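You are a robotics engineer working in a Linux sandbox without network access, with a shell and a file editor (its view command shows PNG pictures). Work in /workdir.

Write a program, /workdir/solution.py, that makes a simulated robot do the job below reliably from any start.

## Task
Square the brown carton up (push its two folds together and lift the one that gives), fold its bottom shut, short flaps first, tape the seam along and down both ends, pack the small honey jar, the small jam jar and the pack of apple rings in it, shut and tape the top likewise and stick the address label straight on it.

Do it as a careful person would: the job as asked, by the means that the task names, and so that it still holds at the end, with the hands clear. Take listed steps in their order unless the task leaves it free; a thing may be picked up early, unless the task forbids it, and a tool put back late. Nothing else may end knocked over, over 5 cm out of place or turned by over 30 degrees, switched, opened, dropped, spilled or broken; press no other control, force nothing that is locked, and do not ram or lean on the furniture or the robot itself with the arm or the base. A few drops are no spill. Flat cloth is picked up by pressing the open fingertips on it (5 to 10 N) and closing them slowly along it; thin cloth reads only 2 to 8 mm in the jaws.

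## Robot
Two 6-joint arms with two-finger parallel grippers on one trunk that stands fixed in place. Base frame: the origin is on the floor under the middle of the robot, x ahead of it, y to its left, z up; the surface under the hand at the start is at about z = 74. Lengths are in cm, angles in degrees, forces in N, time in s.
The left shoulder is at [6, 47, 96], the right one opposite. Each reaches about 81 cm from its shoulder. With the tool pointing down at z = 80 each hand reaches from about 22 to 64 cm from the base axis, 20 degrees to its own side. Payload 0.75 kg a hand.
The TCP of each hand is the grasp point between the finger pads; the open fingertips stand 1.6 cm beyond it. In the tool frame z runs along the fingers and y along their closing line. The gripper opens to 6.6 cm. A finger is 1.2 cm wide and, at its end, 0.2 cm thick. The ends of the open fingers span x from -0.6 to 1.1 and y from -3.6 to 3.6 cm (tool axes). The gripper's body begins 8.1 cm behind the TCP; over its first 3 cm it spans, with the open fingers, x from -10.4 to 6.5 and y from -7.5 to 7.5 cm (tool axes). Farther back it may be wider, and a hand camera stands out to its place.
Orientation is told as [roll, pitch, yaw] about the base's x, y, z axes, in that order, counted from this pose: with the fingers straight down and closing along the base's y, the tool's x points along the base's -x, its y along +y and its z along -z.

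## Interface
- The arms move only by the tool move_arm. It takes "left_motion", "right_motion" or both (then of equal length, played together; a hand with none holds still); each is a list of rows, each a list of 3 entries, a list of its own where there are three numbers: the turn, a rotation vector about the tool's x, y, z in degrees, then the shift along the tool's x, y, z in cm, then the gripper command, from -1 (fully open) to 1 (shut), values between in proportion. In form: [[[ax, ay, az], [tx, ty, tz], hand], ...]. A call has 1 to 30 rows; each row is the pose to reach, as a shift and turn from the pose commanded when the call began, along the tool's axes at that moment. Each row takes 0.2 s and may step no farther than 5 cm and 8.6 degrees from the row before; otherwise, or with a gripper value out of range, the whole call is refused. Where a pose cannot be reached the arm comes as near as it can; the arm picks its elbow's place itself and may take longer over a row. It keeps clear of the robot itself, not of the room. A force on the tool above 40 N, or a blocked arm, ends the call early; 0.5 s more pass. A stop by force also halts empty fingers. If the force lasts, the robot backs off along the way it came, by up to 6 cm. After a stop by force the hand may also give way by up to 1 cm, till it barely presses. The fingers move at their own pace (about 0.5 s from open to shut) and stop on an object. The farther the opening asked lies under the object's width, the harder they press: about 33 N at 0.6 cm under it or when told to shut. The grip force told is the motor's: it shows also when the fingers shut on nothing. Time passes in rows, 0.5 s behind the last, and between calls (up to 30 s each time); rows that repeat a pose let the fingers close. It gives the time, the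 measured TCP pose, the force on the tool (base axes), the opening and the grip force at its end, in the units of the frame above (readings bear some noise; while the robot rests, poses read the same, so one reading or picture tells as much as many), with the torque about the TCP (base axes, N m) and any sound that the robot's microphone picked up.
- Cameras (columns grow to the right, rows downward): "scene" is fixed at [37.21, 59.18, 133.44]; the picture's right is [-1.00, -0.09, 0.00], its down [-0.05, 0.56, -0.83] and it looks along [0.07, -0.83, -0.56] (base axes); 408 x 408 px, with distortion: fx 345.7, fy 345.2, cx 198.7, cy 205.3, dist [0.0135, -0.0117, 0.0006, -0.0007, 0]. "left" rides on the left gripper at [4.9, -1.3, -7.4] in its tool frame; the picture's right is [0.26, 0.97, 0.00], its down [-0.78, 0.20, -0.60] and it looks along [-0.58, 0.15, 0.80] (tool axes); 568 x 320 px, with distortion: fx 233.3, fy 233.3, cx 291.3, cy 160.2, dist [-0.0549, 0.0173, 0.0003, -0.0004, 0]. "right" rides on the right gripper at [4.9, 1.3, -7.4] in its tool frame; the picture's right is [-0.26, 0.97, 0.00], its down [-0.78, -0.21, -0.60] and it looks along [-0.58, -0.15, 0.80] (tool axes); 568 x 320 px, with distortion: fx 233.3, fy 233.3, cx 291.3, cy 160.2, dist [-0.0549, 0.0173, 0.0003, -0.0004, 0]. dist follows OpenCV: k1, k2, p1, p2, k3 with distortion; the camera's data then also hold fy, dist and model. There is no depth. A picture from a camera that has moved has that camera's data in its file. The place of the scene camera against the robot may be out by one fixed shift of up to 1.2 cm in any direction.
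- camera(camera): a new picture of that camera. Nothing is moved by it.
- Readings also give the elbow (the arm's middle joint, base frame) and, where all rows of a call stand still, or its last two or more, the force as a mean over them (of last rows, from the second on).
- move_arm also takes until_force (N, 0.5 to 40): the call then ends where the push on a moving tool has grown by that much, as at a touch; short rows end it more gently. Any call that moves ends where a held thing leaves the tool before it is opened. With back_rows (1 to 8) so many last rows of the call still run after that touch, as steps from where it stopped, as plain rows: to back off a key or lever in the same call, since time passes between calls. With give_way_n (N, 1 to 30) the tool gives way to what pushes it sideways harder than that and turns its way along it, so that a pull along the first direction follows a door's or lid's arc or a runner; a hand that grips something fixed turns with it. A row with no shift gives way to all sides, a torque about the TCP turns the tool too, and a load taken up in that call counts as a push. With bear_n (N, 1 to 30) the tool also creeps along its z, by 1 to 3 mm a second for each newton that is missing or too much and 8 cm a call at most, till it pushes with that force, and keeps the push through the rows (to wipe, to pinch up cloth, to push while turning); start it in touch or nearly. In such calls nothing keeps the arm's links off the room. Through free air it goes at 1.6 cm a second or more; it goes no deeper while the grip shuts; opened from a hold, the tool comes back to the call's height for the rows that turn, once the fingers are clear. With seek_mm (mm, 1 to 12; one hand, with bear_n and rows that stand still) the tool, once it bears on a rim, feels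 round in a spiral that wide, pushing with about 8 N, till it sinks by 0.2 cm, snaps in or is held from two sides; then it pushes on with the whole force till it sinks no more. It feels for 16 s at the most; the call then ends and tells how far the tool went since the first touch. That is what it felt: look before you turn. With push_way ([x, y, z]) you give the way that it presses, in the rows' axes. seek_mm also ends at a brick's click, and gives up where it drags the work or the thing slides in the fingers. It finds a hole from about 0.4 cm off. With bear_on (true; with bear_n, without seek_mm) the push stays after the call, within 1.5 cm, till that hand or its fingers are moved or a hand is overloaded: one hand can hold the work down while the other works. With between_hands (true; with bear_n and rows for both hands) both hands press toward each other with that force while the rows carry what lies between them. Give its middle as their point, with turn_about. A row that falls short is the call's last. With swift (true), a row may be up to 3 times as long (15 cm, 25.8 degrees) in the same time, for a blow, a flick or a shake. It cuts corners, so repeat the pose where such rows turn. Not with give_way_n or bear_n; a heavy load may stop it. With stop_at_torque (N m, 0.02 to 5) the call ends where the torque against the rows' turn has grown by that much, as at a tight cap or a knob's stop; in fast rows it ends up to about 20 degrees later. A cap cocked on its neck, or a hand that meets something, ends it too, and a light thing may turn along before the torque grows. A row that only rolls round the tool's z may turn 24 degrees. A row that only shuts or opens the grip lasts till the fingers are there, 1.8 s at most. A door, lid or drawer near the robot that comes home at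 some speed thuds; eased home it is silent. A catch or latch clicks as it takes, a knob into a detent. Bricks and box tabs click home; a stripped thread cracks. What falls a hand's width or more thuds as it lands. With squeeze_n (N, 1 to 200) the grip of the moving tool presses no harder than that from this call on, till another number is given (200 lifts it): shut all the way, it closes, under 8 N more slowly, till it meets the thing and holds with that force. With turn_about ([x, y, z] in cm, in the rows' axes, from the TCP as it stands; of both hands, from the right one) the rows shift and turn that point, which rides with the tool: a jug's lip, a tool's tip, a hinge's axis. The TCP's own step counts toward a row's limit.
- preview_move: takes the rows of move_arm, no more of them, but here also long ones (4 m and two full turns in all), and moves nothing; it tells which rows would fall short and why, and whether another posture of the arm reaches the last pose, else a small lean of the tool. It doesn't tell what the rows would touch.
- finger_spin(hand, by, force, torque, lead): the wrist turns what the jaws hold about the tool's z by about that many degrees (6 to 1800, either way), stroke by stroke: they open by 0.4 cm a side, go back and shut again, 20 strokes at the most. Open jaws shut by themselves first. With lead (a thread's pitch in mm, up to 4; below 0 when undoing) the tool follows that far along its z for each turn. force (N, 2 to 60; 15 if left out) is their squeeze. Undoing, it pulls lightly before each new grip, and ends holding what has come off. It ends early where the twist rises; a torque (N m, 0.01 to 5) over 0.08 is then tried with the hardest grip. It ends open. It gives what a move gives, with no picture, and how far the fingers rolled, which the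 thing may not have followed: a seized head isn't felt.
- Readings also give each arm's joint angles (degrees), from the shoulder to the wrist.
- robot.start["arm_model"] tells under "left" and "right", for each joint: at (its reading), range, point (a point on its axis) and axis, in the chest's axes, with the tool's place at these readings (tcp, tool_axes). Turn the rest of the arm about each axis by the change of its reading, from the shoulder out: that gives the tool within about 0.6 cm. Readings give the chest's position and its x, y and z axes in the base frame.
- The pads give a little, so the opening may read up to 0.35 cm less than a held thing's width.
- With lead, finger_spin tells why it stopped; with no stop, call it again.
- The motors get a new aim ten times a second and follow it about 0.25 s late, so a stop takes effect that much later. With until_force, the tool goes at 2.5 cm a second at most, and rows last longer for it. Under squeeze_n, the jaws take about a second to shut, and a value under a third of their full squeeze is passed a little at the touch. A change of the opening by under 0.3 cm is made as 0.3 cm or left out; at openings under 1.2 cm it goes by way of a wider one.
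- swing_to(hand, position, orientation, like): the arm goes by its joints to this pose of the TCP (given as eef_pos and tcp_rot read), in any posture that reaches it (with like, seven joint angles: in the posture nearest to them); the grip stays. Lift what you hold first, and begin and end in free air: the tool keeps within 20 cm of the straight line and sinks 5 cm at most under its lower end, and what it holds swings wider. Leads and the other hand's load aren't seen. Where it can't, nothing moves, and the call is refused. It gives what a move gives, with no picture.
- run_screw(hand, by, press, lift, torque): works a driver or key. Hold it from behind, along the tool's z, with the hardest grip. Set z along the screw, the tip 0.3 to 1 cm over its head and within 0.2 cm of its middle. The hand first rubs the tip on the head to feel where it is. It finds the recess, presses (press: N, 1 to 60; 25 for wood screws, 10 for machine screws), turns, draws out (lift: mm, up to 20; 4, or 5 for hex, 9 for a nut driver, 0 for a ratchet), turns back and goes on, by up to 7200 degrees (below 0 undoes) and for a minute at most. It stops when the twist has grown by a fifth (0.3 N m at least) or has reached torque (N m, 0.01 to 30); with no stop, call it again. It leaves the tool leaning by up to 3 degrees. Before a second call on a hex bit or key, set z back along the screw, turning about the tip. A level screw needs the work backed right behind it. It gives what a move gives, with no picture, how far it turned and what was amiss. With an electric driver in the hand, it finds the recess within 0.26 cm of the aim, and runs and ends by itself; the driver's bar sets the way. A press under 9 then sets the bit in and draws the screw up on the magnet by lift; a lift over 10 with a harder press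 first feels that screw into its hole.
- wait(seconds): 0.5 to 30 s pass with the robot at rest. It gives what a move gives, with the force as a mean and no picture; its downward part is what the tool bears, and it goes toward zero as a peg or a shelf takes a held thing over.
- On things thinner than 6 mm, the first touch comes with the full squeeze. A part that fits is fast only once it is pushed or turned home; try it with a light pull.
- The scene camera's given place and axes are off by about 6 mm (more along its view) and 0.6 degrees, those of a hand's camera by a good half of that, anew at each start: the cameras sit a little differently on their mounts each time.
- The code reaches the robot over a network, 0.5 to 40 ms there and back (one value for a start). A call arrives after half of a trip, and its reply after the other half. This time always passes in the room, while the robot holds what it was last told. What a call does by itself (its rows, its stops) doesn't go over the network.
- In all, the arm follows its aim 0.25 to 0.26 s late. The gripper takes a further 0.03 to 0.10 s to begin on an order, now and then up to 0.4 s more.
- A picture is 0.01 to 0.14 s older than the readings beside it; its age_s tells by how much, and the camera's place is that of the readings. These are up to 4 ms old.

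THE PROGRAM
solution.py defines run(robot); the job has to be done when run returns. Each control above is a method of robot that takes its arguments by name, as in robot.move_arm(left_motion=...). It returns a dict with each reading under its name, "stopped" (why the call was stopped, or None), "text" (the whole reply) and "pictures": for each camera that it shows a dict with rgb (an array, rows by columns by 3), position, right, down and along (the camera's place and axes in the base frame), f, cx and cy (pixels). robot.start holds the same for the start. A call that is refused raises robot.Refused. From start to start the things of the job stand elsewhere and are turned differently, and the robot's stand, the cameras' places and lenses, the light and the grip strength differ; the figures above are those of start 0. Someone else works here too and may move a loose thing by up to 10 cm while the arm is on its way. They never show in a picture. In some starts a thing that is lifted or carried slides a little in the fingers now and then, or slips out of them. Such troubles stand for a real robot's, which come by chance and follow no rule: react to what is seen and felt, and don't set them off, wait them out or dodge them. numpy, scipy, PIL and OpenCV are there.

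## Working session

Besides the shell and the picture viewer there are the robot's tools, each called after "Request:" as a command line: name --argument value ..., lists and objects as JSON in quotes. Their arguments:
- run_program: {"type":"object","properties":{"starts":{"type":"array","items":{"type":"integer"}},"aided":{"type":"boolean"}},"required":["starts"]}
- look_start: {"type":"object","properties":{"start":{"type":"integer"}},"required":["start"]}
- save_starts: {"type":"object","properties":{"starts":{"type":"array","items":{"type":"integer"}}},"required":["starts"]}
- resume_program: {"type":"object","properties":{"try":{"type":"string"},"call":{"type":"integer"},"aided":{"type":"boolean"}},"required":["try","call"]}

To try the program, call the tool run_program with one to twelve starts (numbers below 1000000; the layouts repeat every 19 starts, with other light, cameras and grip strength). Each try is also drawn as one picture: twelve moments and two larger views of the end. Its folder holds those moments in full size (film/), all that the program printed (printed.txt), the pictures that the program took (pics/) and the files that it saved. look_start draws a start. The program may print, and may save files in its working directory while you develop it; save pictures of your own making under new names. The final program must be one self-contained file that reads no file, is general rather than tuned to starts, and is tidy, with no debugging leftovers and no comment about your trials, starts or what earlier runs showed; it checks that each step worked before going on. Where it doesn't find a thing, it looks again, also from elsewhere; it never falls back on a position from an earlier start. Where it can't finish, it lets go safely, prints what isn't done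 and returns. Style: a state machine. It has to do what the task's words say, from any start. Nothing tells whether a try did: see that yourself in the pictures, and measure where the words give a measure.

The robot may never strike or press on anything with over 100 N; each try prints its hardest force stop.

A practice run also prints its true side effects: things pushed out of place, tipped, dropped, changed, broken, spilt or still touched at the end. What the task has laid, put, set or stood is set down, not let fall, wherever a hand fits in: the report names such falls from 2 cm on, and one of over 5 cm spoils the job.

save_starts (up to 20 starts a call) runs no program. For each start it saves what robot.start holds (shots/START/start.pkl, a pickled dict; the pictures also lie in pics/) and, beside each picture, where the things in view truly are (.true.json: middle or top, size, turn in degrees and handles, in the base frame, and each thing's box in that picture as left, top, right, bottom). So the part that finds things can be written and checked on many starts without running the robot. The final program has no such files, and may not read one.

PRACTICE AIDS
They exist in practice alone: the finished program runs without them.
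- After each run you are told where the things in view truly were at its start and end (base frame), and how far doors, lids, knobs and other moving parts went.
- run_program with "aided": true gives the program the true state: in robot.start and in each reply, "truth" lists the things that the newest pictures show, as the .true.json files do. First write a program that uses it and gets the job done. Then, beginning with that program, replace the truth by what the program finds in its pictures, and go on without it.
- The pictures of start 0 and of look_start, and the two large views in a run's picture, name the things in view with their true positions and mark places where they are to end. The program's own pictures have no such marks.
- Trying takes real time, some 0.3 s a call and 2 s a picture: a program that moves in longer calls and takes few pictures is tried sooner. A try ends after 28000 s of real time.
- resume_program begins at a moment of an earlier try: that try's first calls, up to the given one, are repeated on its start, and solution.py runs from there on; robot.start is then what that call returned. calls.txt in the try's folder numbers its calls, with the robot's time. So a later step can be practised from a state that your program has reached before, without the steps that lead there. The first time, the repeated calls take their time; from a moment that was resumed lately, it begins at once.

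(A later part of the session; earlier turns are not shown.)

```bash
cd /workdir; cat dev/src/c_vision.py dev/src/d_things.py
```

```text
# ---------------------------------------------------------------- vision

def ramp(value, zero, one):
    return np.clip((value - zero) / (one - zero), 0, 1)


def camera_pose(data):
    left, _, right = np.linalg.svd(np.column_stack([data["right"], data["down"], data["along"]]))
    return pose(data["position"], left @ right)


class Picture:
    """An undistorted picture, with a map for each of the colours that the things have."""

    def __init__(self, eye, data, white=None):
        self.eye = eye
        self.K = np.array([[data["f"], 0, data["cx"]], [0, data.get("fy", data["f"]), data["cy"]], [0, 0, 1]])
        rgb = np.asarray(data["rgb"], np.float32)
        self.size = rgb.shape[1::-1]
        lens = np.asarray(data.get("dist", np.zeros(5)), float)
        u, v = cv2.initUndistortRectifyMap(self.K, lens, None, self.K, self.size, cv2.CV_32FC1)
        self.rgb = cv2.GaussianBlur(cv2.remap(rgb, u, v, cv2.INTER_LINEAR, borderMode=cv2.BORDER_REPLICATE), (0, 0), 0.7)
        self.told = self.pose = camera_pose(data)
        self.reading = None
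        self.white = self.table_colour(white)
        self.maps = self.colour_maps()

    def table_colour(self, known):
        """The pale table gives the white balance; without enough of it in view only the exposure is renewed."""
        pixels, seen = self.project(grid(np.arange(30, 62), np.arange(-50, 40), [TABLE]))
        found = self.sample(self.rgb, pixels[seen][None])[0] if seen.any() else np.zeros((0, 3))
        if known is None:
            found = found[found.max(1) < 252]
            return np.median(found[found.min(1) >= 0.85 * np.percentile(found.min(1), 85)], axis=0)
        tint = known / known.mean()
        found = found / tint
        pale = found.mean(1)[(np.ptp(found, axis=1) < 0.12 * found.mean(1)) & (found.mean(1) > 70)]
        return tint * (np.percentile(pale, 65) if len(pale) > 40 else np.percentile(self.rgb, 95))

    def colour_maps(self):
        light = np.log(self.rgb / self.white + 0.02)
        red, yellow = light[..., 0] - light[..., 1], light[..., 1] - light[..., 2]
        level = np.exp(light).max(2)
        vivid = np.hypot(red, yellow)
        hue = np.degrees(np.arctan2(yellow, red))
        lit = ramp(level, 0.10, 0.18)
        dark = np.maximum(1 - lit, ramp(level, 0.50, 0.40) * ramp(vivid, 0.24, 0.16))
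        warm = lit * ramp(hue, 20, 32) * ramp(hue, 82, 72)
        maps = {
            "dark": dark,
            "slate": ramp(level, 0.68, 0.55) * np.maximum(dark, ramp(yellow, 0.08, 0.0) * ramp(vivid, 0.4, 0.3)),
            "card": warm * ramp(vivid, 0.17, 0.32),
            "orange": warm * ramp(vivid, 0.40, 0.60),
            "red": lit * ramp(red, 0.30, 0.50) * ramp(hue, 30, 18),
            "yellow": lit * ramp(yellow, 0.45, 0.70) * ramp(hue, 62, 70) * ramp(hue, 100, 92),
            "green": lit * ramp(red, -0.08, -0.20) * ramp(yellow, 0.10, 0.30),
            "blue": lit * ramp(red, -0.10, -0.25) * ramp(yellow, -0.10, -0.22),
            "cream": ramp(level, 0.45, 0.6) * ramp(yellow, 0.08, 0.15) * ramp(yellow, 0.5, 0.4) * ramp(red, 0.10, 0.05),
            "pale": ramp(level, 0.40, 0.55) * ramp(vivid, 0.28, 0.16),
        }
        maps["paper"] = maps["pale"]
        return {name: (values * 255).astype(np.uint8) for name, values in maps.items()}

    def share(self, colour, pixels):
        """How much the picture has of a colour at some pixels, from 0 to 1."""
        return self.sample(self.maps[colour], pixels) / 255

    def project(self, points, camera=None):
        """Pixels of the points, and which of them lie in the picture."""
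        local = apply(inverse(self.pose if camera is None else camera), points)
        pixels = local[..., :2] / np.maximum(local[..., 2:], 0.1) * self.K[[0, 1], [0, 1]] + self.K[:2, 2]
        return pixels, (local[..., 2] > 1) & (pixels > 3).all(-1) & (pixels < vec(*self.size) - 4).all(-1)

    def rays(self, pixels):
        flat = (pixels - self.K[:2, 2]) / self.K[[0, 1], [0, 1]]
        return np.column_stack([flat, np.ones(len(flat))]) @ self.pose[:3, :3].T

    @staticmethod
    def sample(image, pixels):
        pixels = np.clip(pixels, -9, 9999).astype(np.float32)
        return cv2.remap(image, pixels[..., 0], pixels[..., 1], cv2.INTER_LINEAR, borderMode=cv2.BORDER_REPLICATE)


class Prism:
    """A convex part of a thing: an outline drawn out along z, with sample points on its edges."""

    def __init__(self, outline, low, high, colour, spacing=0.6):
        self.colour = colour
        outline = np.asarray(outline, float)
        lower, upper = [np.column_stack([outline, np.full(len(outline), z)]) for z in (low, high)]
        sides = np.cross(np.roll(lower, -1, 0) - lower, Z)
        self.normals = np.vstack([sides / np.linalg.norm(sides, axis=1)[:, None], Z, -Z])
        self.offsets = np.r_[(self.normals[:-2] * lower).sum(1), high, -low]
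        points, tangents = [], []
        for a, b in zip(np.vstack([lower, upper, lower]), np.vstack([np.roll(lower, -1, 0), np.roll(upper, -1, 0), upper])):
            count = round(np.linalg.norm(b - a) / spacing + 0.1 * (len(outline) > 4))
            if count > 1 or len(outline) > 4:
                count = max(count, 1)
                points += [a + (b - a) * (i + 0.5) / count for i in range(count)]
                tangents += [unit(b - a)] * count
        self.points, self.tangents = np.array(points), np.array(tangents)

    def depth(self, place, origin, rays):
        """How far along each ray the part begins; infinite where the ray misses it."""
        normals = self.normals @ place[:3, :3].T
        room = self.offsets + normals @ (place[:3, 3] - origin)
        slope = rays @ normals.T
        with np.errstate(divide="ignore", invalid="ignore"):
            reach = room / slope
        enter = np.where(slope < 0, reach, 0).max(1)
        leave = np.where(slope > 0, reach, np.inf).min(1)
        return np.where(enter < leave, enter, np.inf)


def block(xs, ys, zs, colour, spacing=0.6):
    return Prism([(xs[0], ys[0]), (xs[1], ys[0]), (xs[1], ys[1]), (xs[0], ys[1])], *zs, colour, spacing)


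def drum(x, y, radius, zs, colour):
    return Prism([(x + radius * cos(a), y + radius * sin(a)) for a in range(0, 360, 12)], *zs, colour)


def outline_points(picture, parts, places):
    """The edge samples at which this picture should show one colour of the thing ending.

    Returns for each its part, its place on that part, its pixel, the outward normal and the pixels per cm there.
    """
    owner = np.concatenate([np.full(len(part.points), i) for i, part in enumerate(parts)])
    local = np.vstack([part.points for part in parts])
    world = np.vstack([apply(M, part.points) for part, M in zip(parts, places)])
    along = np.vstack([part.tangents @ M[:3, :3].T for part, M in zip(parts, places)])
    pixels, seen = picture.project(world)
    way = picture.project(world + 0.05 * along)[0] - pixels
    length = np.linalg.norm(way, axis=1)
    own = apply(inverse(picture.pose), world)[:, 2]
    seen &= length > 0.2 * 0.05 * picture.K[0, 0] / np.maximum(own, 1)
    owner, local, pixels, own = owner[seen], local[seen], pixels[seen], own[seen]
    normal = (way[seen] / length[seen, None]) @ vec([0, 1], [-1, 0])
    colours = np.array([part.colour for part in parts] + [""])

    def front(offset):
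        rays = picture.rays(pixels + offset)
        depths = np.array([part.depth(M, picture.pose[:3, 3], rays) for part, M in zip(parts, places)])
        return np.where(np.isfinite(depths.min(0)), depths.argmin(0), -1), depths.min(0)

    (a, depth_a), (b, depth_b) = front(-0.3 * normal), front(0.3 * normal)
    flip = (b == owner) & (a != owner)
    normal[flip] *= -1
    inner, outer = np.where(flip, b, a), np.where(flip, a, b)
    keep = (inner == owner) & (colours[outer] != colours[inner]) & (np.minimum(depth_a, depth_b) > own - 1.2)
    keep &= (colours[owner] != "hidden") & (colours[outer] != "hidden")
    return owner[keep], local[keep], pixels[keep], normal[keep], picture.K[0, 0] / own[keep]


def match_edges(picture, colour, pixels, normals, reach):
    """Along each normal: where the colour ends, how clearly it does, and whether that spot is open to view."""
    steps = np.arange(-reach - 4, reach + 4.1, 0.5)
    lines = pixels[:, None] + normals[:, None] * steps[:, None]
    rgb = np.log(picture.sample(picture.rgb, lines) + 20)
    change = np.zeros(lines.shape[:2])
    change[:, 1:-1] = np.linalg.norm(rgb[:, 2:] - rgb[:, :-2], axis=2)
    dark = picture.share("dark", lines)
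    outside = (lines < 1).any(2) | (lines > vec(*picture.size) - 2).any(2)

    def side(values, way):
        return np.mean([np.roll(values, -way * k, 1) for k in (3, 4, 5, 6)], axis=0)

    own = picture.share(colour, lines)
    score = (side(own, -1) - side(own, 1)) * (0.7 + 0.3 * np.minimum(change / 0.08, 1))
    if colour in ("pale", "paper", "cream"):
        light = np.maximum(picture.share("pale", lines), own)
        score = np.maximum(score, side(light, -1) * np.minimum(change / 0.08, 0.8))
    blocked = outside * 1.0 if colour in ("paper", "slate") else np.maximum(dark, outside)
    free = 1 - np.maximum(side(blocked, 1), side(blocked, -1))
    score = score * free * (abs(steps) <= reach)
    best = (score * (1 - 0.3 * (steps / reach) ** 2)).argmax(1)
    rows = np.arange(len(best))[:, None]
    near = np.clip(best[:, None] + np.arange(-3, 4), 0, len(steps) - 1)
    weight = np.maximum(change[rows, near] - 0.6 * change[rows, near].max(1, keepdims=True), 1e-9)
    offset = (weight * steps[near]).sum(1) / weight.sum(1)
    return offset, np.minimum(score[rows[:, 0], best], 1), free[:, len(steps) // 2] > 0.7


def find_edges(picture, parts, places, reach):
    owner, local, pixels, normals, scale = outline_points(picture, parts, places)
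    offset, clarity, open_view = np.zeros(len(owner)), np.zeros(len(owner)), np.zeros(len(owner), bool)
    for colour in {parts[i].colour for i in owner}:
        chosen = np.array([parts[i].colour == colour for i in owner])
        offset[chosen], clarity[chosen], open_view[chosen] = match_edges(picture, colour, pixels[chosen], normals[chosen], reach)
    return dict(owner=owner, local=local, normals=normals, target=pixels + normals * offset[:, None],
                offset=offset, clarity=clarity, open_view=open_view, found=(clarity > 0.3) & (abs(offset) < np.maximum(2, 0.2 * scale)))


def fit(parts, model, start, spread, pictures, cameras=None, reaches=(14, 9, 6, 4, 3, 3)):
    """Bring a model's outline onto the pictures.

    model(x) gives the parts' poses and cameras(x) those of the pictures; start and spread are the prior
    for x. Returns x, its uncertainty and, for each picture, how many of the outline's samples were found
    and how many were open to view.
    """
    x, prior = np.array(start, float), np.diag(1 / np.square(spread))
    cameras = cameras or (lambda x: [picture.pose for picture in pictures])

    def misses(x, edges):
        places, out = np.array(model(x)), []
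        for picture, camera, e in zip(pictures, cameras(x), edges):
            M = places[e["owner"]]
            world = np.einsum("nij,nj->ni", M[:, :3, :3], e["local"]) + M[:, :3, 3]
            out.append(((picture.project(world, camera)[0] - e["target"]) * e["normals"]).sum(1))
        return np.concatenate(out)

    def look(reach):
        for picture, camera in zip(pictures, cameras(x)):
            picture.pose = camera
        return [find_edges(picture, parts, model(x), reach) for picture in pictures]

    for reach in reaches:
        edges = look(reach)
        trust = ramp(np.concatenate([e["clarity"] for e in edges]), 0.25, 0.6)
        miss = misses(x, edges)
        slopes = np.column_stack([(misses(x + 0.01 * d, edges) - miss) / 0.01 for d in np.eye(len(x))])
        step = np.zeros(len(x))
        for scale in np.maximum(vec(1, 0.6, 0.35, 0.25) * reach, 0.8):
            weight = trust / (1 + ((miss + slopes @ step) / scale) ** 2) ** 2 / max(2.0, reach / 2) ** 2
            information = slopes.T @ (slopes * weight[:, None]) + prior
            step = -np.linalg.solve(information, slopes.T @ (weight * miss) + prior @ (x - start))
        x += step
    support = [(e["found"].sum(), e["open_view"].sum()) for e in look(reaches[-1])]
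    return x, np.sqrt(np.diag(np.linalg.inv(information))), np.array(support)


def likeness(picture, parts, places, shifts):
    """How well the picture's colours suit a thing, from -1 to 1, for each of some small shifts of it."""
    corners = np.vstack([apply(M, part.points) for part, M in zip(parts, places)])
    pixels, seen = picture.project(corners)
    own = apply(inverse(picture.pose), corners)[:, 2]
    if seen.mean() < 0.2 or own.min() < 3:
        return np.zeros(len(shifts))
    low, high = pixels.min(0), pixels.max(0)
    columns, rows = np.linspace(low - (high - low) * 0.12, high + (high - low) * 0.12, 22).T
    rays = picture.rays(grid(columns, rows, [0])[:, :2])
    depths = np.array([part.depth(M, picture.pose[:3, 3], rays) for part, M in zip(parts, places)])
    hit = np.isfinite(depths.min(0))
    colours = np.where(hit, np.array([part.colour for part in parts])[depths.argmin(0)], "")
    points = picture.pose[:3, 3] + rays * np.where(hit, depths.min(0), own.mean())[:, None]
    pixels, seen = picture.project(points + shifts[:, None])
    dark, scores, weights = picture.share("dark", pixels), [], []
    for colour in set(colours) - {"", "hidden"}:
        inside = colours == colour
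        ring = (cv2.dilate(inside.reshape(22, 22).astype(np.uint8), np.ones((5, 5))).ravel() > 0) & ~hit
        value = picture.share(colour, pixels) * seen
        against = np.maximum(1 - value - dark, 0) * seen
        scores.append((value - 0.3 * against)[:, inside].mean(1) - (value[:, ring].mean(1) if ring.any() else 0))
        weights.append(np.sqrt(inside.sum()))
    return np.average(scores, axis=0, weights=weights) if scores else np.zeros(len(shifts))


def search(parts, model, zone, yaws, pictures, count=3):
    """The few unlike places (x, y, yaw) in a zone of the table at which the pictures best show a thing."""
    shifts = grid(np.arange(-4.5, 5, 1.5), np.arange(-4.5, 5, 1.5), [0])
    tiles = grid(*(np.arange(low + 5, high + 4, 10.5) for low, high in zone), yaws)
    scores = [sum(likeness(picture, parts, model(tile), shifts) for picture in pictures) for tile in tiles]
    scores, places, found = np.ravel(scores), (tiles[:, None] + shifts).reshape(-1, 3), []
    while len(found) < count and scores.max() > -99:
        found.append(places[scores.argmax()])
        scores[(np.linalg.norm(places[:, :2] - found[-1][:2], axis=1) < 4) & (abs(wrap(places[:, 2] - found[-1][2])) < 25)] = -99
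    return found


class Eyes:
    """Takes pictures, and knows what the joints' readings and the cameras' told places are off by."""

    JOINTS, BASE, MOUNT = (0.8, 0.7, 0.7, 3, 1.8, 3), (0.8, 0.8, 0.3, 0.4, 0.4, 0.01), (0.3, 0.3, 0.8, 0.4, 0.4, 0.4)
    SPREAD = vec(JOINTS, BASE, MOUNT, JOINTS, BASE, MOUNT, (1.2, 1.2, 1.8, 0.9, 0.9, 0.9))

    def __init__(self, rig):
        self.rig, self.arms = rig, rig.arms
        self.errors = np.zeros(self.SPREAD.shape)
        self.white = {}
        self.chance = np.random.default_rng(0)
        self.mount = {hand: inverse(rig.arms[hand].told) @ camera_pose(rig.robot.start["pictures"][hand]) for hand in HANDS}

    def take(self, eye):
        if eye in self.arms:
            self.rig.wait(0.5)
        picture = Picture(eye, self.rig.robot.camera(camera=eye)["pictures"][eye], self.white.get(eye))
        self.white.setdefault(eye, picture.white)
        if eye in self.arms:
            picture.reading = self.arms[eye].refined(picture.told @ inverse(self.mount[eye]), self.arms[eye].reading)
            picture.mount = inverse(self.arms[eye].as_told(picture.reading)) @ picture.told
        picture.pose = self.camera(picture, self.errors)
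        return picture

    def camera(self, picture, errors):
        if picture.eye == "scene":
            return picture.told @ twist(errors[6])
        arm = self.arms[picture.eye]
        joints, base, mount = errors[3 * HANDS.index(picture.eye):][:3]
        return arm.chain(picture.reading + joints, pose(arm.shoulder) @ twist(base))[0] @ picture.mount @ twist(mount)

    def calibrate(self, parts, model, place, pictures):
        """Find the errors from pictures of one thing. Returns its place and the pictures' support."""
        x, _, support = fit(parts, lambda x: model(x[:3]), np.r_[place, 0 * self.SPREAD.ravel()], np.r_[3, 3, 5, self.SPREAD.ravel()],
                            pictures, lambda x: [self.camera(picture, x[3:].reshape(-1, 6)) for picture in pictures],
                            (30, 24, 18, 12, 8, 5, 4, 3, 3))
        self.errors = x[3:].reshape(-1, 6)
        for i, arm in enumerate(self.arms.values()):
            arm.offset, arm.base = self.errors[3 * i], pose(arm.shoulder) @ twist(self.errors[3 * i + 1])
            arm.goal = arm.tool
        return x[:3], support

    def viewpoint(self, hand, target, offset, roll):
        """The tool pose whose camera sees the target above the fingertips, from the target plus the offset."""
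        camera = pose(target + offset, aim(-offset, rz(roll) @ X) @ rx(-18))
        return camera @ inverse(self.mount[hand])




# ---------------------------------------------------------------- the things

CARD = 0.35
FLAP = 7.15
HINGE = (4.8, 4.42)  # height of the long and of the short flaps' creases over the middle of the walls


def carton_parts():
    parts = []
    for i in range(4):
        half = (10.0, 7.0)[i % 2]
        parts.append(block((-half, half), (-HINGE[i % 2], HINGE[i % 2]), (-CARD, 0), "card", 0.8))
        parts += [block((-half + (0.05, 0.39)[i % 2], half - (0.05, 0.39)[i % 2]), (0, FLAP), (-CARD / 2, CARD / 2), "card", 0.8)] * 2
    return parts


CARTON = carton_parts()


def carton_places(M, corner, upper, lower):
    """Poses of the walls and flaps. M lies in the middle of the tube with y along it, corner is the
    angle between the walls, upper and lower are the angles of the flaps toward +y and -y."""
    c, s = cos(corner), sin(corner)
    places = []
    walls = [((-7 * c, 0, -7 * s), 0), ((10, 0, 0), corner), ((7 * c, 0, 7 * s), 180), ((-10, 0, 0), 180 + corner)]
    for i, (middle, turn) in enumerate(walls):
        wall = M @ pose(middle, ry(-turn))
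        places += [wall, wall @ pose((0, HINGE[i % 2], -CARD / 2), rx(upper[i])),
                   wall @ pose((0, -HINGE[i % 2], -CARD / 2), rz(180) @ rx(lower[i]))]
    return places


def lying_carton(place):
    """The carton on its front wall, from x, y and yaw of its middle when flat, and the angle of its corners."""
    corner = place[3] if len(place) > 3 else 2
    M = planar(*place[:3]) @ pose((7 * cos(corner) - 7, 0, CARD + 7 * sin(corner)))
    return carton_places(M, corner, [0] * 4, [0] * 4)


RIM_ON_FLAPS, RIM_ON_BOTTOM = TABLE + 16.75, TABLE + 9.9
FAR_LONG, FAR_SHORT, NEAR_LONG, NEAR_SHORT = 5, 6, 7, 8  # the upper flaps at +w, +u, -w and -u
LONGS, SHORTS = [FAR_LONG, NEAR_LONG], [FAR_SHORT, NEAR_SHORT]


def on_bottom(place):
    return len(place) > 4 and place[3] < RIM_ON_BOTTOM + 3


def standing_carton(place):
    """The upright carton, from x, y, yaw and height of its rim, its corners' angle and its upper flaps' angles."""
    M = planar(*place[:4]) @ pose((0, 0, -HINGE[0]), rx(90))
    return carton_places(M, place[4], place[5:], [90 * on_bottom(place)] * 4)


def carton_model(place):
    return standing_carton(place) if len(place) > 4 else lying_carton(place)


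def carton_points(places):
    return np.vstack([apply(M, part.points[::3]) for part, M in zip(CARTON, places)])


def carton_solid(places):
    """A block around the whole carton."""
    points = apply(inverse(places[0]), carton_points(places))
    return places[0] @ pose((points.min(0) + points.max(0)) / 2), np.ptp(points, axis=0) / 2, 0


class Thing:
    """A rigid thing on the table. Its place is x, y, yaw and the height of its foot."""

    def __init__(self, name, parts, solids, yaws, zone, quality, foot=TABLE):
        self.name, self.parts, self.shapes, self.yaws, self.zone, self.foot = name, parts, solids, yaws, zone, foot
        self.quality = quality  # that a find must have to be believed

    def model(self, place):
        return [planar(*place) if len(place) > 3 else planar(*place, self.foot)] * len(self.parts)

    def solids(self, place):
        return [(planar(*place) @ pose(middle), vec(*half), radius) for middle, half, radius in self.shapes]


LEFT_ZONE, RIGHT_ZONE, WHOLE_TABLE = ((25, 66), (-10, 32)), ((33, 64), (-60, -28)), ((22, 74), (-62, 42))
JAR_SOLID = [((0, 0, 2.4), (0, 0, 2.4), 2.5), ((0, 0, 3.4), (1.8, 1.8, 3.4), 0)]

GUN = Thing("tape gun",
            [drum(3.4, 0.85, 5.4, (0.5, 5.3), "orange"), drum(3.4, 0.85, 3.7, (0.5, 5.45), "red"),
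             block((-15.35, -2.6), (-2.77, -0.67), (1.4, 4.4), "red")],
            [((3.4, 0.85, 2.9), (2.2, 5.4, 2.9), 0), ((3.4, 0.85, 2.9), (5.4, 2.2, 2.9), 0), ((3.4, 0.85, 2.9), (4.2, 4.2, 2.9), 0),
             ((-9.3, -1.72, 2.2), (6.1, 1.2, 2.2), 0), ((11.2, -3.6, 2.9), (4.2, 2.7, 2.9), 0)],
            range(-50, 51, 10), RIGHT_ZONE, 100)
HONEY = Thing("honey jar", [drum(0, 0, 2.35, (5.5, 6.8), "yellow"), drum(0, 0, 2.45, (0, 5.2), "hidden")],
              JAR_SOLID, [0], LEFT_ZONE, 20, TABLE + 0.8)
JAM = Thing("jam jar", [drum(0, 0, 2.38, (5.5, 6.8), "pale"), drum(0, 0, 2.4, (4.1, 5.2), "red"), drum(0, 0, 2.45, (0, 4.1), "hidden")],
            JAR_SOLID, [0], LEFT_ZONE, 20, TABLE + 0.8)
PACK = Thing("pack of apple rings", [block((-3.95, 3.95), (-2.25, 2.25), (0, 7), "cream", 0.4)]
             + [block(ends, (-2.24, 2.24), (0, 6.99), "green", 0.4) for ends in ((-4, -3.9), (3.9, 4))],
             [((0, 0, 3.5), (4, 2.25, 3.5), 0)], range(-90, 90, 15), LEFT_ZONE, 35, TABLE + 0.8)
BOARD = Thing("board", [block((-5, 5), (-10, 10), (0, 0.8), "blue"), block((-2.5, 2.5), (-9.6, 9.6), (0.8, 7.6), "hidden")],
              [((0, 0, 0.4), (5, 10, 0.4), 0)], range(-90, 90, 10), LEFT_ZONE, 45)
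FEEDER = Thing("label feeder", [block((-3.2, 3.2), (-4.8, 4.8), (7.45, 7.5), "paper", 0.4), block((-6, 6), (-1.6, 9.4), (0, 7.2), "slate")],
               [((0, 3.5, 3.75), (6, 5.9, 3.75), 0), ((0, 0, 7.4), (3.2, 4.8, 0.2), 0)], range(-140, -39, 10), LEFT_ZONE, 25)
LABEL = [block((-4.8, 4.8), (-3.2, 3.2), (0, 0.05), "paper", 0.4)]
GOODS = (HONEY, JAM, PACK)
THINGS = (GUN, FEEDER, BOARD) + GOODS
```

```bash
cd /workdir; cat dev/src/e_poses.py dev/src/f_bench.py
```

```text
# ---------------------------------------------------------------- hand poses, in the carton's frame

HALF_OPEN = 4.0


def leaning(lean, toward, camera):
    """Fingers down, then leaned to point toward a direction, with the hand's camera on a given side."""
    return aim(-Z * cos(lean) + toward * sin(lean), camera)


def flank(point, R, back, side=1):
    """The tool pose in which the fingers' narrow edge touches a point some way back from their tips."""
    return pose(point - R @ vec(side * (0.6 + 0.34 * back), 0, TIP - back), R)


def fold_stop(corner, lean, slide=0.0):
    """The left hand as a stop for the fold that stays on the table. It leans away from the rising wall."""
    lean = np.interp(corner, [45, 85], [lean, 42])
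    return flank(vec(slide - 16.8, 0, 0.15 + 1.2 * sin(lean) + 0.4 * ramp(corner, 45, 55)), leaning(lean, X, -X), 0, -1)


def fold_lift(corner, slide=0.0):
    """The right hand on the fold that rises."""
    fold = vec(slide + 2.8 + 14 * cos(corner) + CARD * sin(corner), 0, 0.2 + 14.45 * sin(corner))
    R = leaning(np.interp(corner, [8, 30, 85, 105], [26, 20, -22, -25]), -X, X)
    return flank(fold, R, np.interp(corner, [5, 30], [0, 1.6]), -1)


def flap_pinch(turn):
    """The way in which the right hand takes the uppermost bottom flap of the lying tube."""
    return [tip(vec(0, -6.7, 14.5) - back * rz(turn) @ Y, rz(turn) @ rx(-dip) @ aim(Y, X)) for dip, back in ((25, 7.5), (12, 3.5), (0, 0))]


def flap_edge(hinge, out, angle):
    """The outer corner of a flap's free edge; out is the direction in which its wall faces."""
    return hinge + FLAP * (Z * cos(angle) - out * sin(angle)) + CARD * (out * cos(angle) + Z * sin(angle))


def short_hook(end, angle):
    """The shut right hand hooked over the short flap at an end (1 or -1)."""
    out, lean = X * end, np.interp(angle, [62, 104], [50, 0])
    slope = max(lean + 17, angle)
    point = flap_edge(out * 10 - Z * 0.38, out, angle) + 2.2 * (out * sin(slope) - Z * cos(slope)) + 0.2 * (out * cos(angle) + Z * sin(angle))
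    return tip(point, leaning(lean, out, -Y))


def shorts_hold(height, u=-5.0):
    """The open right hand with a fingertip on each short flap."""
    R = leaning(18, -X, -Y)
    return tip(vec(u, -2.8, height) - 3.4 * R[:, 1] * np.sign(R[2, 1]), R)


def long_ramp(side, angle):
    """A shut hand lying across the long flap of a side (1 or -1) like a ramp that wedges it inward."""
    ahead = unit(vec(side, -side, 0))
    R = leaning(90 - np.interp(angle, [42, 58, 80], [0, 16, 32]), ahead, -Z - ahead)
    return flank(flap_edge(vec(-7.7, 7, 0) if side > 0 else vec(3.5, -7, 0), Y * side, angle), R, 2.2)


def longs_hold(angle):
    """The left hand with a fingertip on each long flap, and its opening."""
    M = tip(vec(-6, 0, 5.1 * cos(angle) + CARD * sin(angle)), aim(X - 1.3 * Z, -Z))
    return M, min(2 * (7 - 5.1 * sin(angle) + CARD * cos(angle)) - 0.4, OPEN)


def side_hold(height, w=5.5):
    """The shut left hand on the top, beside the tape gun's track."""
    return tip(vec(-2, w, height), aim(unit(X - Y) - Z, -Z))


def corner_grip(end, pitch, away=0.0):
    """An open hand astride an upright edge, in the frame of the point that the carton is turned about."""
    inward = end * unit(Y - X)
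    return tip(end * vec(8.02, -5.02, 0) - inward * away, aim(inward * cos(pitch) - Z * sin(pitch), Z))


NOSE = vec(14.2, -5.1, 0)  # the gun's roller, in the frame of the gun's middle
GUN_GRIP = tip(vec(-4.4, -1.72, -0.9), aim(-Z, X))
GUN_POINTS = np.vstack([apply(pose((0, 0, -2.9)), part.points[::3]) for part in GUN.parts])


HANGING = vec(55, 0, 0, 0, 0)


def gun_in_hand(seat):
    """The gun's pose in the tool frame, from the angle by which it has swung down between the fingertips,
    how far it has slid along and across its handle, and its two small turns."""
    hang, along, across, roll, turn = seat
    return about(vec(0, 0, 1.2), -Y, hang) @ inverse(GUN_GRIP) @ twist(vec(along, 0, across, roll, 0, turn))


def gun_at(u, z, tilt):
    """The gun with its roller over the seam; with no tilt it hangs straight down."""
    R = np.column_stack([-Z, X, -Y]) @ rz(tilt)
    return pose(vec(u, 0, z) - R @ NOSE, R)


def grasp(top, yaw, lean, depth):
    """A hand that takes a thing from above, with its fingertips some way below the thing's top."""
    return pose(top, rz(yaw)) @ tip(-depth * Z, ry(lean) @ DOWN)


# For each of the goods: its height, its width in the jaws, the squeeze that it takes, and where it goes in the
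# carton: u, w and yaw, the lean of the hand that holds it, and the tilt that keeps that hand off the flaps.
Good = collections.namedtuple("Good", "height width squeeze u w yaw lean tilt")
PACKING = {HONEY.name: Good(6.8, 4.7, 15, -4.6, 3.8, 0, -4, 11),
           JAM.name: Good(6.8, 4.7, 15, -3.7, -1.9, 8, 12, 10.5),
           PACK.name: Good(7.0, 4.5, 8, 3.9, 1.1, -7, 0, -8)}


def packed_grasp(good):
    """The right hand as it stands a thing on the carton's floor."""
    foot = pose((good.u, good.w, 2.4 * abs(sin(good.tilt)) - 9.05), rz(good.yaw + 90) @ rx(good.tilt))
    return foot @ grasp(good.height * Z, 0, good.lean, 2.2)


# The stages of a stroke with the tape gun: the roller's u and z, the gun's tilt, and the push along u and z.
TO_WALL = [(15, 3, -40, 0, 0), (13, -2.1, -62, 0, 0)]
ON_WALL = [(11.5, -2.1, -62, 0, 0), (11.5, -2.1, -62, -6, 0)]
UP_WALL = [(11.5, -1.5, -68, -5, 4), (11.5, 0.5, -68, -5, 4)]
ONTO_TOP = [(10.3, 2.2, -45, -5, 1), (9.3, 1.7, -25, -4, -4), (7, 1.5, -10, -3, -7), (2, 1.5, -10, -3, -9)]
ALONG_TOP = [(-4, 1.5, 0, -2, -8), (-9.3, 1.5, 25, -1, -7)]
DOWN_WALL = [(-10.8, 1.4, 45, 0, -6), (-11.4, 0.7, 60, 5, -5), (-11.5, 0, 69, 10, -2), (-11.5, -2, 69, 10, -1), (-11.5, -4.3, 64, 10, -1)]
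CUT = [(-10.35 - max(1.15, 2.3 * cos(tilt) - 1.3 * sin(tilt)), -4.6, tilt, 4, -2) for tilt in (55, 45, 35, 25)]
AWAY = [(-15, -5, 20, 0, 0), (-16, 8, 0, 0, 0)]

LABEL_SPOT = pose((0, 3.3, CARD))  # in the label's own frame, x runs from its free end to its far end
LABEL_PINCH = tip(vec(-3.3, 0, 0), aim(X * cos(20) - Z * sin(20), Y))  # one finger over and one under the free end


def label_press(x, height=0.0):
    """The right hand with its fingertips side by side on the label."""
    return tip(vec(x, 0, height + 0.1), leaning(10, -X, X))
# ---------------------------------------------------------------- getting about and finding things

TABLE_TOP = (pose((40, 0, TABLE - 10)), vec(60, 100, 10), 0)
FURNITURE = [(pose((-10, 0, 60)), vec(25, 70, 23.5), 1.6),  # the robot's base
             (pose((70, -12, TABLE), ry(22)) @ pose((10, 0, 15)), vec(10, 36, 20), 0)]  # the placard behind the work
WORK_ZONE = vec(40, -16, 82)

Hold = collections.namedtuple("Hold", "what pose low high")  # what a hand holds, where it took it, and its width


def supported(support, least=25, share=0.55):
    """Whether enough of an outline was found where the model puts it."""
    found, open_view = np.sum(support, axis=0)
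    return found >= least and found >= share * open_view


def merit(result):
    """The samples of its outline that a fit has found, less those that it has missed."""
    found, open_view = np.sum(result[2], axis=0)
    return 2 * found - open_view


class Bench:
    """The robot together with what it knows of the things on the table."""

    def __init__(self, robot):
        self.rig = Rig(robot)
        self.arms = self.rig.arms
        self.eyes = Eyes(self.rig)
        self.perches = {}
        self.places = {}  # of the things, by name
        self.carton = None  # the carton's place as the last step should have left it,
        self.before = None  # and as it was last seen
        self.pictures = []  # in which it was last seen
        self.doubted = None  # its place when a glance last failed to confirm it
        self.lost = set()  # things that have fallen or been moved
        self.holds = {}  # by hand

    @property
    def lying(self):
        return len(self.carton) == 4

    @property
    def frame(self):
        """Of the lying carton the middle as it lay flat, of the standing one the middle of its rim."""
        return planar(*self.carton[:3 if self.lying else 4])

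    # ------------------------------------------------------------ room to move

    def solids(self, without=()):
        return FURNITURE + [solid for thing in THINGS if thing.name in self.places and thing not in without
                            for solid in thing.solids(self.places[thing.name])]

    def carton_solids(self):
        return [] if self.carton is None else [carton_solid(carton_model(self.carton))]

    def room(self, hand, poses, solids, gap=OPEN):
        """The least room that a hand has at some poses; six degrees of reach count as a centimetre."""
        slack = min(self.arms[hand].slack(M) for M in poses) / 6
        return slack if slack < -1 else min(slack, clearance(np.vstack([apply(M, hand_points(gap)) for M in poses]), solids))

    def travel(self, hand, way):
        other = self.arms[HANDS[hand == "left"]]
        M, joints, _ = other.chain(other.q)
        fore = pose((joints[2] + joints[3]) / 2, aim(joints[3] - joints[2], Z + X))
        body = [(M @ pose((-3, 0, -14)), vec(10, 7.5, 6.5), 1), (M @ pose((0, 0, -3)), vec(2, 4, 4.6), 1), (fore, vec(0, 0, 15), 5)]
        self.rig.travel(hand, way, [TABLE_TOP] + self.solids() + self.carton_solids() + body)

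    def open_air(self, hand, M, floor=93):
        """Whether a pose is easy to take and well above everything on the table."""
        arm = self.arms[hand]
        q, points = arm.solve(M), apply(M, hand_points())
        return arm.margin(q) > 8 and q[4] > 20 and points[:, 2].min() > floor and 16 < points[:, 0].min() and points[:, 0].max() < 60

    def choose_perches(self, scene):
        """For each idle hand a pose from which it sees the work without hiding it from the scene camera."""
        zone = cv2.convexHull(scene.project(grid([26, 56], [-38, 0], [TABLE, 91]))[0].astype(np.float32))
        for hand, ys in (("left", (36, 44, 52)), ("right", (-28, -34))):
            arm, options = self.arms[hand], []
            for offset in grid([-20, -10, 0, 10], ys, [22, 30, 38, 46]):
                for roll in heading(offset) + vec(40, 90, 140):
                    M = self.eyes.viewpoint(hand, WORK_ZONE, offset, roll)
                    if self.open_air(hand, M, 98):
                        q = arm.solve(M)
                        pixels = scene.project(np.vstack([arm.body(q), np.linspace(arm.shoulder, arm.chain(q)[1][2], 12)]))[0]
                        inside = vec(*(cv2.pointPolygonTest(zone, (float(u), float(v)), True) for u, v in pixels))
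                        options.append((np.maximum(inside + 12, 0).mean() + np.linalg.norm(offset) / 20 + abs(q[[3, 5]]).sum() / 300, M))
            self.perches[hand] = min(options, key=lambda option: option[0])[1]

    def perched(self, hand):
        return np.all(vec(*distance(self.arms[hand].tool, self.perches[hand])) < (5, 12))

    def park(self, *hands):
        for hand in hands:
            if not self.perched(hand):
                self.travel(hand, [self.perches[hand]])
            if self.arms[hand].jaws != OPEN:
                self.rig.go(hand, jaws=OPEN, hold=1, squeeze_n=200)

    def withdraw(self, hand):
        """Draw an empty hand back and up from whatever it touches."""
        M = self.arms[hand].tool
        if apply(M, hand_points())[:, 2].min() < 96:
            self.rig.go(hand, [M, shifted(backed(M, 2), Z), shifted(backed(M, 5), 8 * Z)], 0, step=1.5)

    # ------------------------------------------------------------ holding

    def miss(self, hand):
        """Where a hand's fingertips are, from where they were sent."""
        arm = self.arms[hand]
        return apply(arm.tool, Z * TIP) - apply(arm.goal, Z * TIP)

    def grip(self, hand, what, squeeze, low, high):
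        """Shut a hand on something whose width lies between low and high."""
        self.holds[hand] = Hold(what, self.arms[hand].goal, low, high)
        self.rig.go(hand, jaws=0, hold=6, squeeze_n=squeeze)
        self.check_grip(hand)

    def holding(self, hand):
        return hand in self.holds and self.holds[hand].low <= self.arms[hand].gap <= self.holds[hand].high

    def check_grip(self, hand):
        if not self.holding(hand):
            raise Trouble(f"the {hand} hand, open by {self.arms[hand].gap} cm, does not hold the {self.holds[hand].what}")

    def release(self, hand, jaws):
        del self.holds[hand]
        self.rig.go(hand, jaws=min(jaws, OPEN), hold=3, squeeze_n=200)

    # ------------------------------------------------------------ looking

    def look(self):
        """Pictures from the scene camera and from each hand that rests on its perch."""
        return [self.eyes.take(eye) for eye in ["scene"] + [hand for hand in HANDS if self.perched(hand)]]

    def views(self, hand, target, count, reach=(34, 44), side=Z):
        """Pictures of a target's side from postures that differ as much as they can."""
        arm, options = self.arms[hand], []
        floor = 93 if self.carton is None or self.lying and self.carton[3] < 20 else 102
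        for _ in range(900):
            offset = rz(self.eyes.chance.uniform(0, 360)) @ ry(self.eyes.chance.uniform(0, 45)) @ Z * self.eyes.chance.uniform(*reach)
            M = self.eyes.viewpoint(hand, target, offset, self.eyes.chance.uniform(0, 360))
            if unit(offset) @ side > 0.4 and self.open_air(hand, M, floor):
                options.append((M, arm.solve(M) * (2, 1, 1, 1, 1.5, 0.4)))
        chosen = options[:1]
        while 0 < len(chosen) < count:
            chosen.append(max(options, key=lambda option: min(np.linalg.norm(option[1] - q) for _, q in chosen)))
        pictures = []
        for M, _ in sorted(chosen, key=lambda option: option[1][5]):
            self.travel(hand, [M])
            pictures.append(self.eyes.take(hand))
        return pictures

    def find_flat(self, pictures):
        """The place of the flat carton, or None."""
        place, _, support = max((fit(CARTON, lying_carton, place, (3, 3, 8), pictures, reaches=(22, 14, 9, 6, 4, 3))
                                 for place in search(CARTON, lying_carton, ((30, 66), (-40, 10)), range(-150, -29, 10), pictures)), key=merit)
        return place if supported(support, 50) else None

    def fit_carton(self, guess):
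        if len(guess) == 4:
            return fit(CARTON, lying_carton, guess, (2, 2, 5, 10), self.pictures)
        guess = np.r_[guess[:3], RIM_ON_BOTTOM if on_bottom(guess) else RIM_ON_FLAPS, guess[4:]]
        return fit(CARTON, standing_carton, guess, (2, 2, 5, 0.15, 3, 10, 10, 10, 10), self.pictures)

    def find_carton(self):
        """Renew the carton's place: it is as the last step should have left it, or as before, or somewhere around."""
        self.pictures = self.look()
        guesses = [self.carton] + ([] if np.array_equal(self.carton, self.before) else [self.before])
        best = max(map(self.fit_carton, guesses), key=merit)
        if not supported(best[2], share=0.7):
            guesses += [np.r_[guess[:3], corner] for guess in guesses[:1] if len(guess) == 4 for corner in (2, 25, 50, 90) if abs(corner - guess[3]) > 12]
            starts = [np.r_[start, guess[3:]] for guess in guesses
                      for start in search(CARTON, lambda place: carton_model(np.r_[place, guess[3:]]), [(middle - 15, middle + 15) for middle in guess[:2]],
                                          guess[2] + np.arange(-90, 90, 15), self.pictures, 2)]
            best = max(best, *map(self.fit_carton, starts), key=merit)
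        if not supported(best[2]):
            raise Trouble("the carton is not found")
        place = best[0]
        if len(place) > 4 and not -160 < place[2] < 20:
            place = np.r_[place[:2], wrap(place[2] + 70, 180) - 70, place[3:5], np.roll(place[5:], 2)]
        self.carton, self.before = place, place.copy()

    def confirm_carton(self, leeway=1.2):
        """See by a glance that the carton is as it should be. A doubt that a good look has laid to rest is not raised again."""
        self.pictures = self.look()
        place, _, support = self.fit_carton(self.carton)
        off = np.any(abs(place - self.carton)[:4] > vec(1, 1, 4, 6) * leeway) or not supported(support, 0, 0.45)
        known = self.doubted is not None and len(self.doubted) == len(place) and np.all(abs(self.doubted - self.carton)[:4] < (0.7, 0.7, 2, 5))
        if off and support[:, 1].sum() > 40 and not known:
            self.doubted = self.carton.copy()
            raise Trouble("the carton is not as it should be")

    def approach(self, hand, way):
        """Bring a hand to the start of a way at the carton, which may have been moved meanwhile."""
        self.travel(hand, way)
        self.confirm_carton()

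    def gone(self, thing):
        """Whether the latest pictures show that a thing is no longer at its place."""
        place = self.places[thing.name]
        edges = [find_edges(picture, thing.parts, thing.model(place), 3) for picture in self.unhidden(self.pictures, place)]
        found, open_view = (sum(e[key].sum() for e in edges) for key in ("found", "open_view"))
        return open_view >= 25 and found < 0.5 * open_view

    def unhidden(self, pictures, place):
        """Those pictures in which the carton does not stand in the way to a place."""
        target = vec(*place[:2], TABLE + 5)
        return [picture for picture in pictures
                if not self.carton_solids() or clearance(np.linspace(target, picture.pose[:3, 3], 40), self.carton_solids()) > 1.5]

    def refine(self, thing, place, pictures, spread=(1.5, 1.5, 10, 0.4), reaches=(9, 6, 4, 3, 3)):
        """The thing's place near the given one, how well the pictures show it there, and their support."""
        pictures = self.unhidden(pictures, place) or pictures
        place, _, support = fit(thing.parts, thing.model, place, spread, pictures, reaches=reaches)
        alike = np.mean([likeness(picture, thing.parts, thing.model(place), np.zeros((1, 3))) for picture in pictures])
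        return place, max(alike, 0) * support[:, 0].sum(), support

    def best_match(self, thing, zone, pictures):
        """The place in a zone at which the pictures best show a thing, and how well they do. No two goods share a place."""
        taken = [self.places[other.name][:2] for other in GOODS
                 if thing in GOODS and other is not thing and other.name in self.places and other.name not in self.lost]

        def best(starts):
            options = (self.refine(thing, np.r_[start, thing.foot], pictures) for start in starts)
            return max(((place, quality * all(np.linalg.norm(place[:2] - spot) > 4 for spot in taken)) for place, quality, _ in options),
                       key=lambda option: option[1])

        place = best(search(thing.parts, thing.model, zone, thing.yaws, pictures, 3 + len(taken)))[0]
        return best(place[:3] + rz(place[2]) @ shift for shift in (0 * X, 2.5 * X, -2.5 * X, 2.5 * Y, -2.5 * Y))

    def find_things(self, things, hand):
        """Look for things where they were last or where such things stand, then all over the table."""
        missing = list(things)
        for attempt in range(3):
            known = [self.places[thing.name][:2] for thing in missing if thing.name in self.places]
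            target = np.mean(known or np.transpose(missing[0].zone), axis=0)
            pictures = [self.eyes.take("scene")] + self.views(hand, vec(*target, 78), 4, (32 + 4 * attempt, 40 + 4 * attempt))
            for thing in list(missing):
                zone = [(middle - 15, middle + 15) for middle in self.places[thing.name][:2]] if thing.name in self.places else thing.zone
                place, quality = self.best_match(thing, WHOLE_TABLE if attempt == 2 else zone, pictures)
                if quality > thing.quality:
                    self.places[thing.name] = place
                    self.lost.discard(thing.name)
                    missing.remove(thing)
            self.park(hand)
            if not missing:
                return
        raise Trouble("not found: " + ", ".join(thing.name for thing in missing))

    def close_look(self, thing, hand):
        """Renew a thing's place from the hand that hovers over it. Returns by how much that moves it."""
        before = self.places[thing.name]
        pictures = [self.eyes.take("scene"), self.eyes.take(hand)]
        place, _, support = self.refine(thing, before, pictures, (1, 1, 5, 0.1), (14, 9, 6, 4, 3))
        if not supported(support[-1:], 12):
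            self.find_things([thing], hand)
            raise Trouble(f"the {thing.name} had to be looked for anew")
        self.places[thing.name] = place
        return planar(*place) @ inverse(planar(*before))

    def tape_seen(self):
        """For spots along the tape's track, from the near wall over the top to the far wall: whether they differ from the card beside them."""
        track = np.r_[-13.3, -11.6, np.linspace(-9, 9, 10), 11.6, 13.3]
        u = np.clip(track, -10.35, 10.35)
        spots = np.stack(np.broadcast_arrays(u[:, None], vec(-4.2, -1, 1, 4.2), (CARD + abs(u) - abs(track))[:, None]), -1)
        normals = np.where((abs(track) > 10.35)[:, None], np.sign(u)[:, None] * X, Z)
        contrast = np.zeros(len(track))
        for picture in self.pictures:
            pixels, seen = picture.project(apply(self.frame, spots))
            rays = apply(inverse(self.frame), picture.pose[:3, 3]) - spots[:, 0]
            facing = (rays * normals).sum(1) > 0.12 * np.linalg.norm(rays, axis=1)
            light = np.log(picture.sample(picture.rgb, pixels) + 5)
            light -= light.mean(2, keepdims=True)
            differences = np.linalg.norm(light[:, [1, 2]] - light[:, [0, 3]], axis=2).min(1)
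            contrast = np.maximum(contrast, differences * (facing & seen.all(1) & (picture.share("dark", pixels).max(1) < 0.5)))
        return contrast
```

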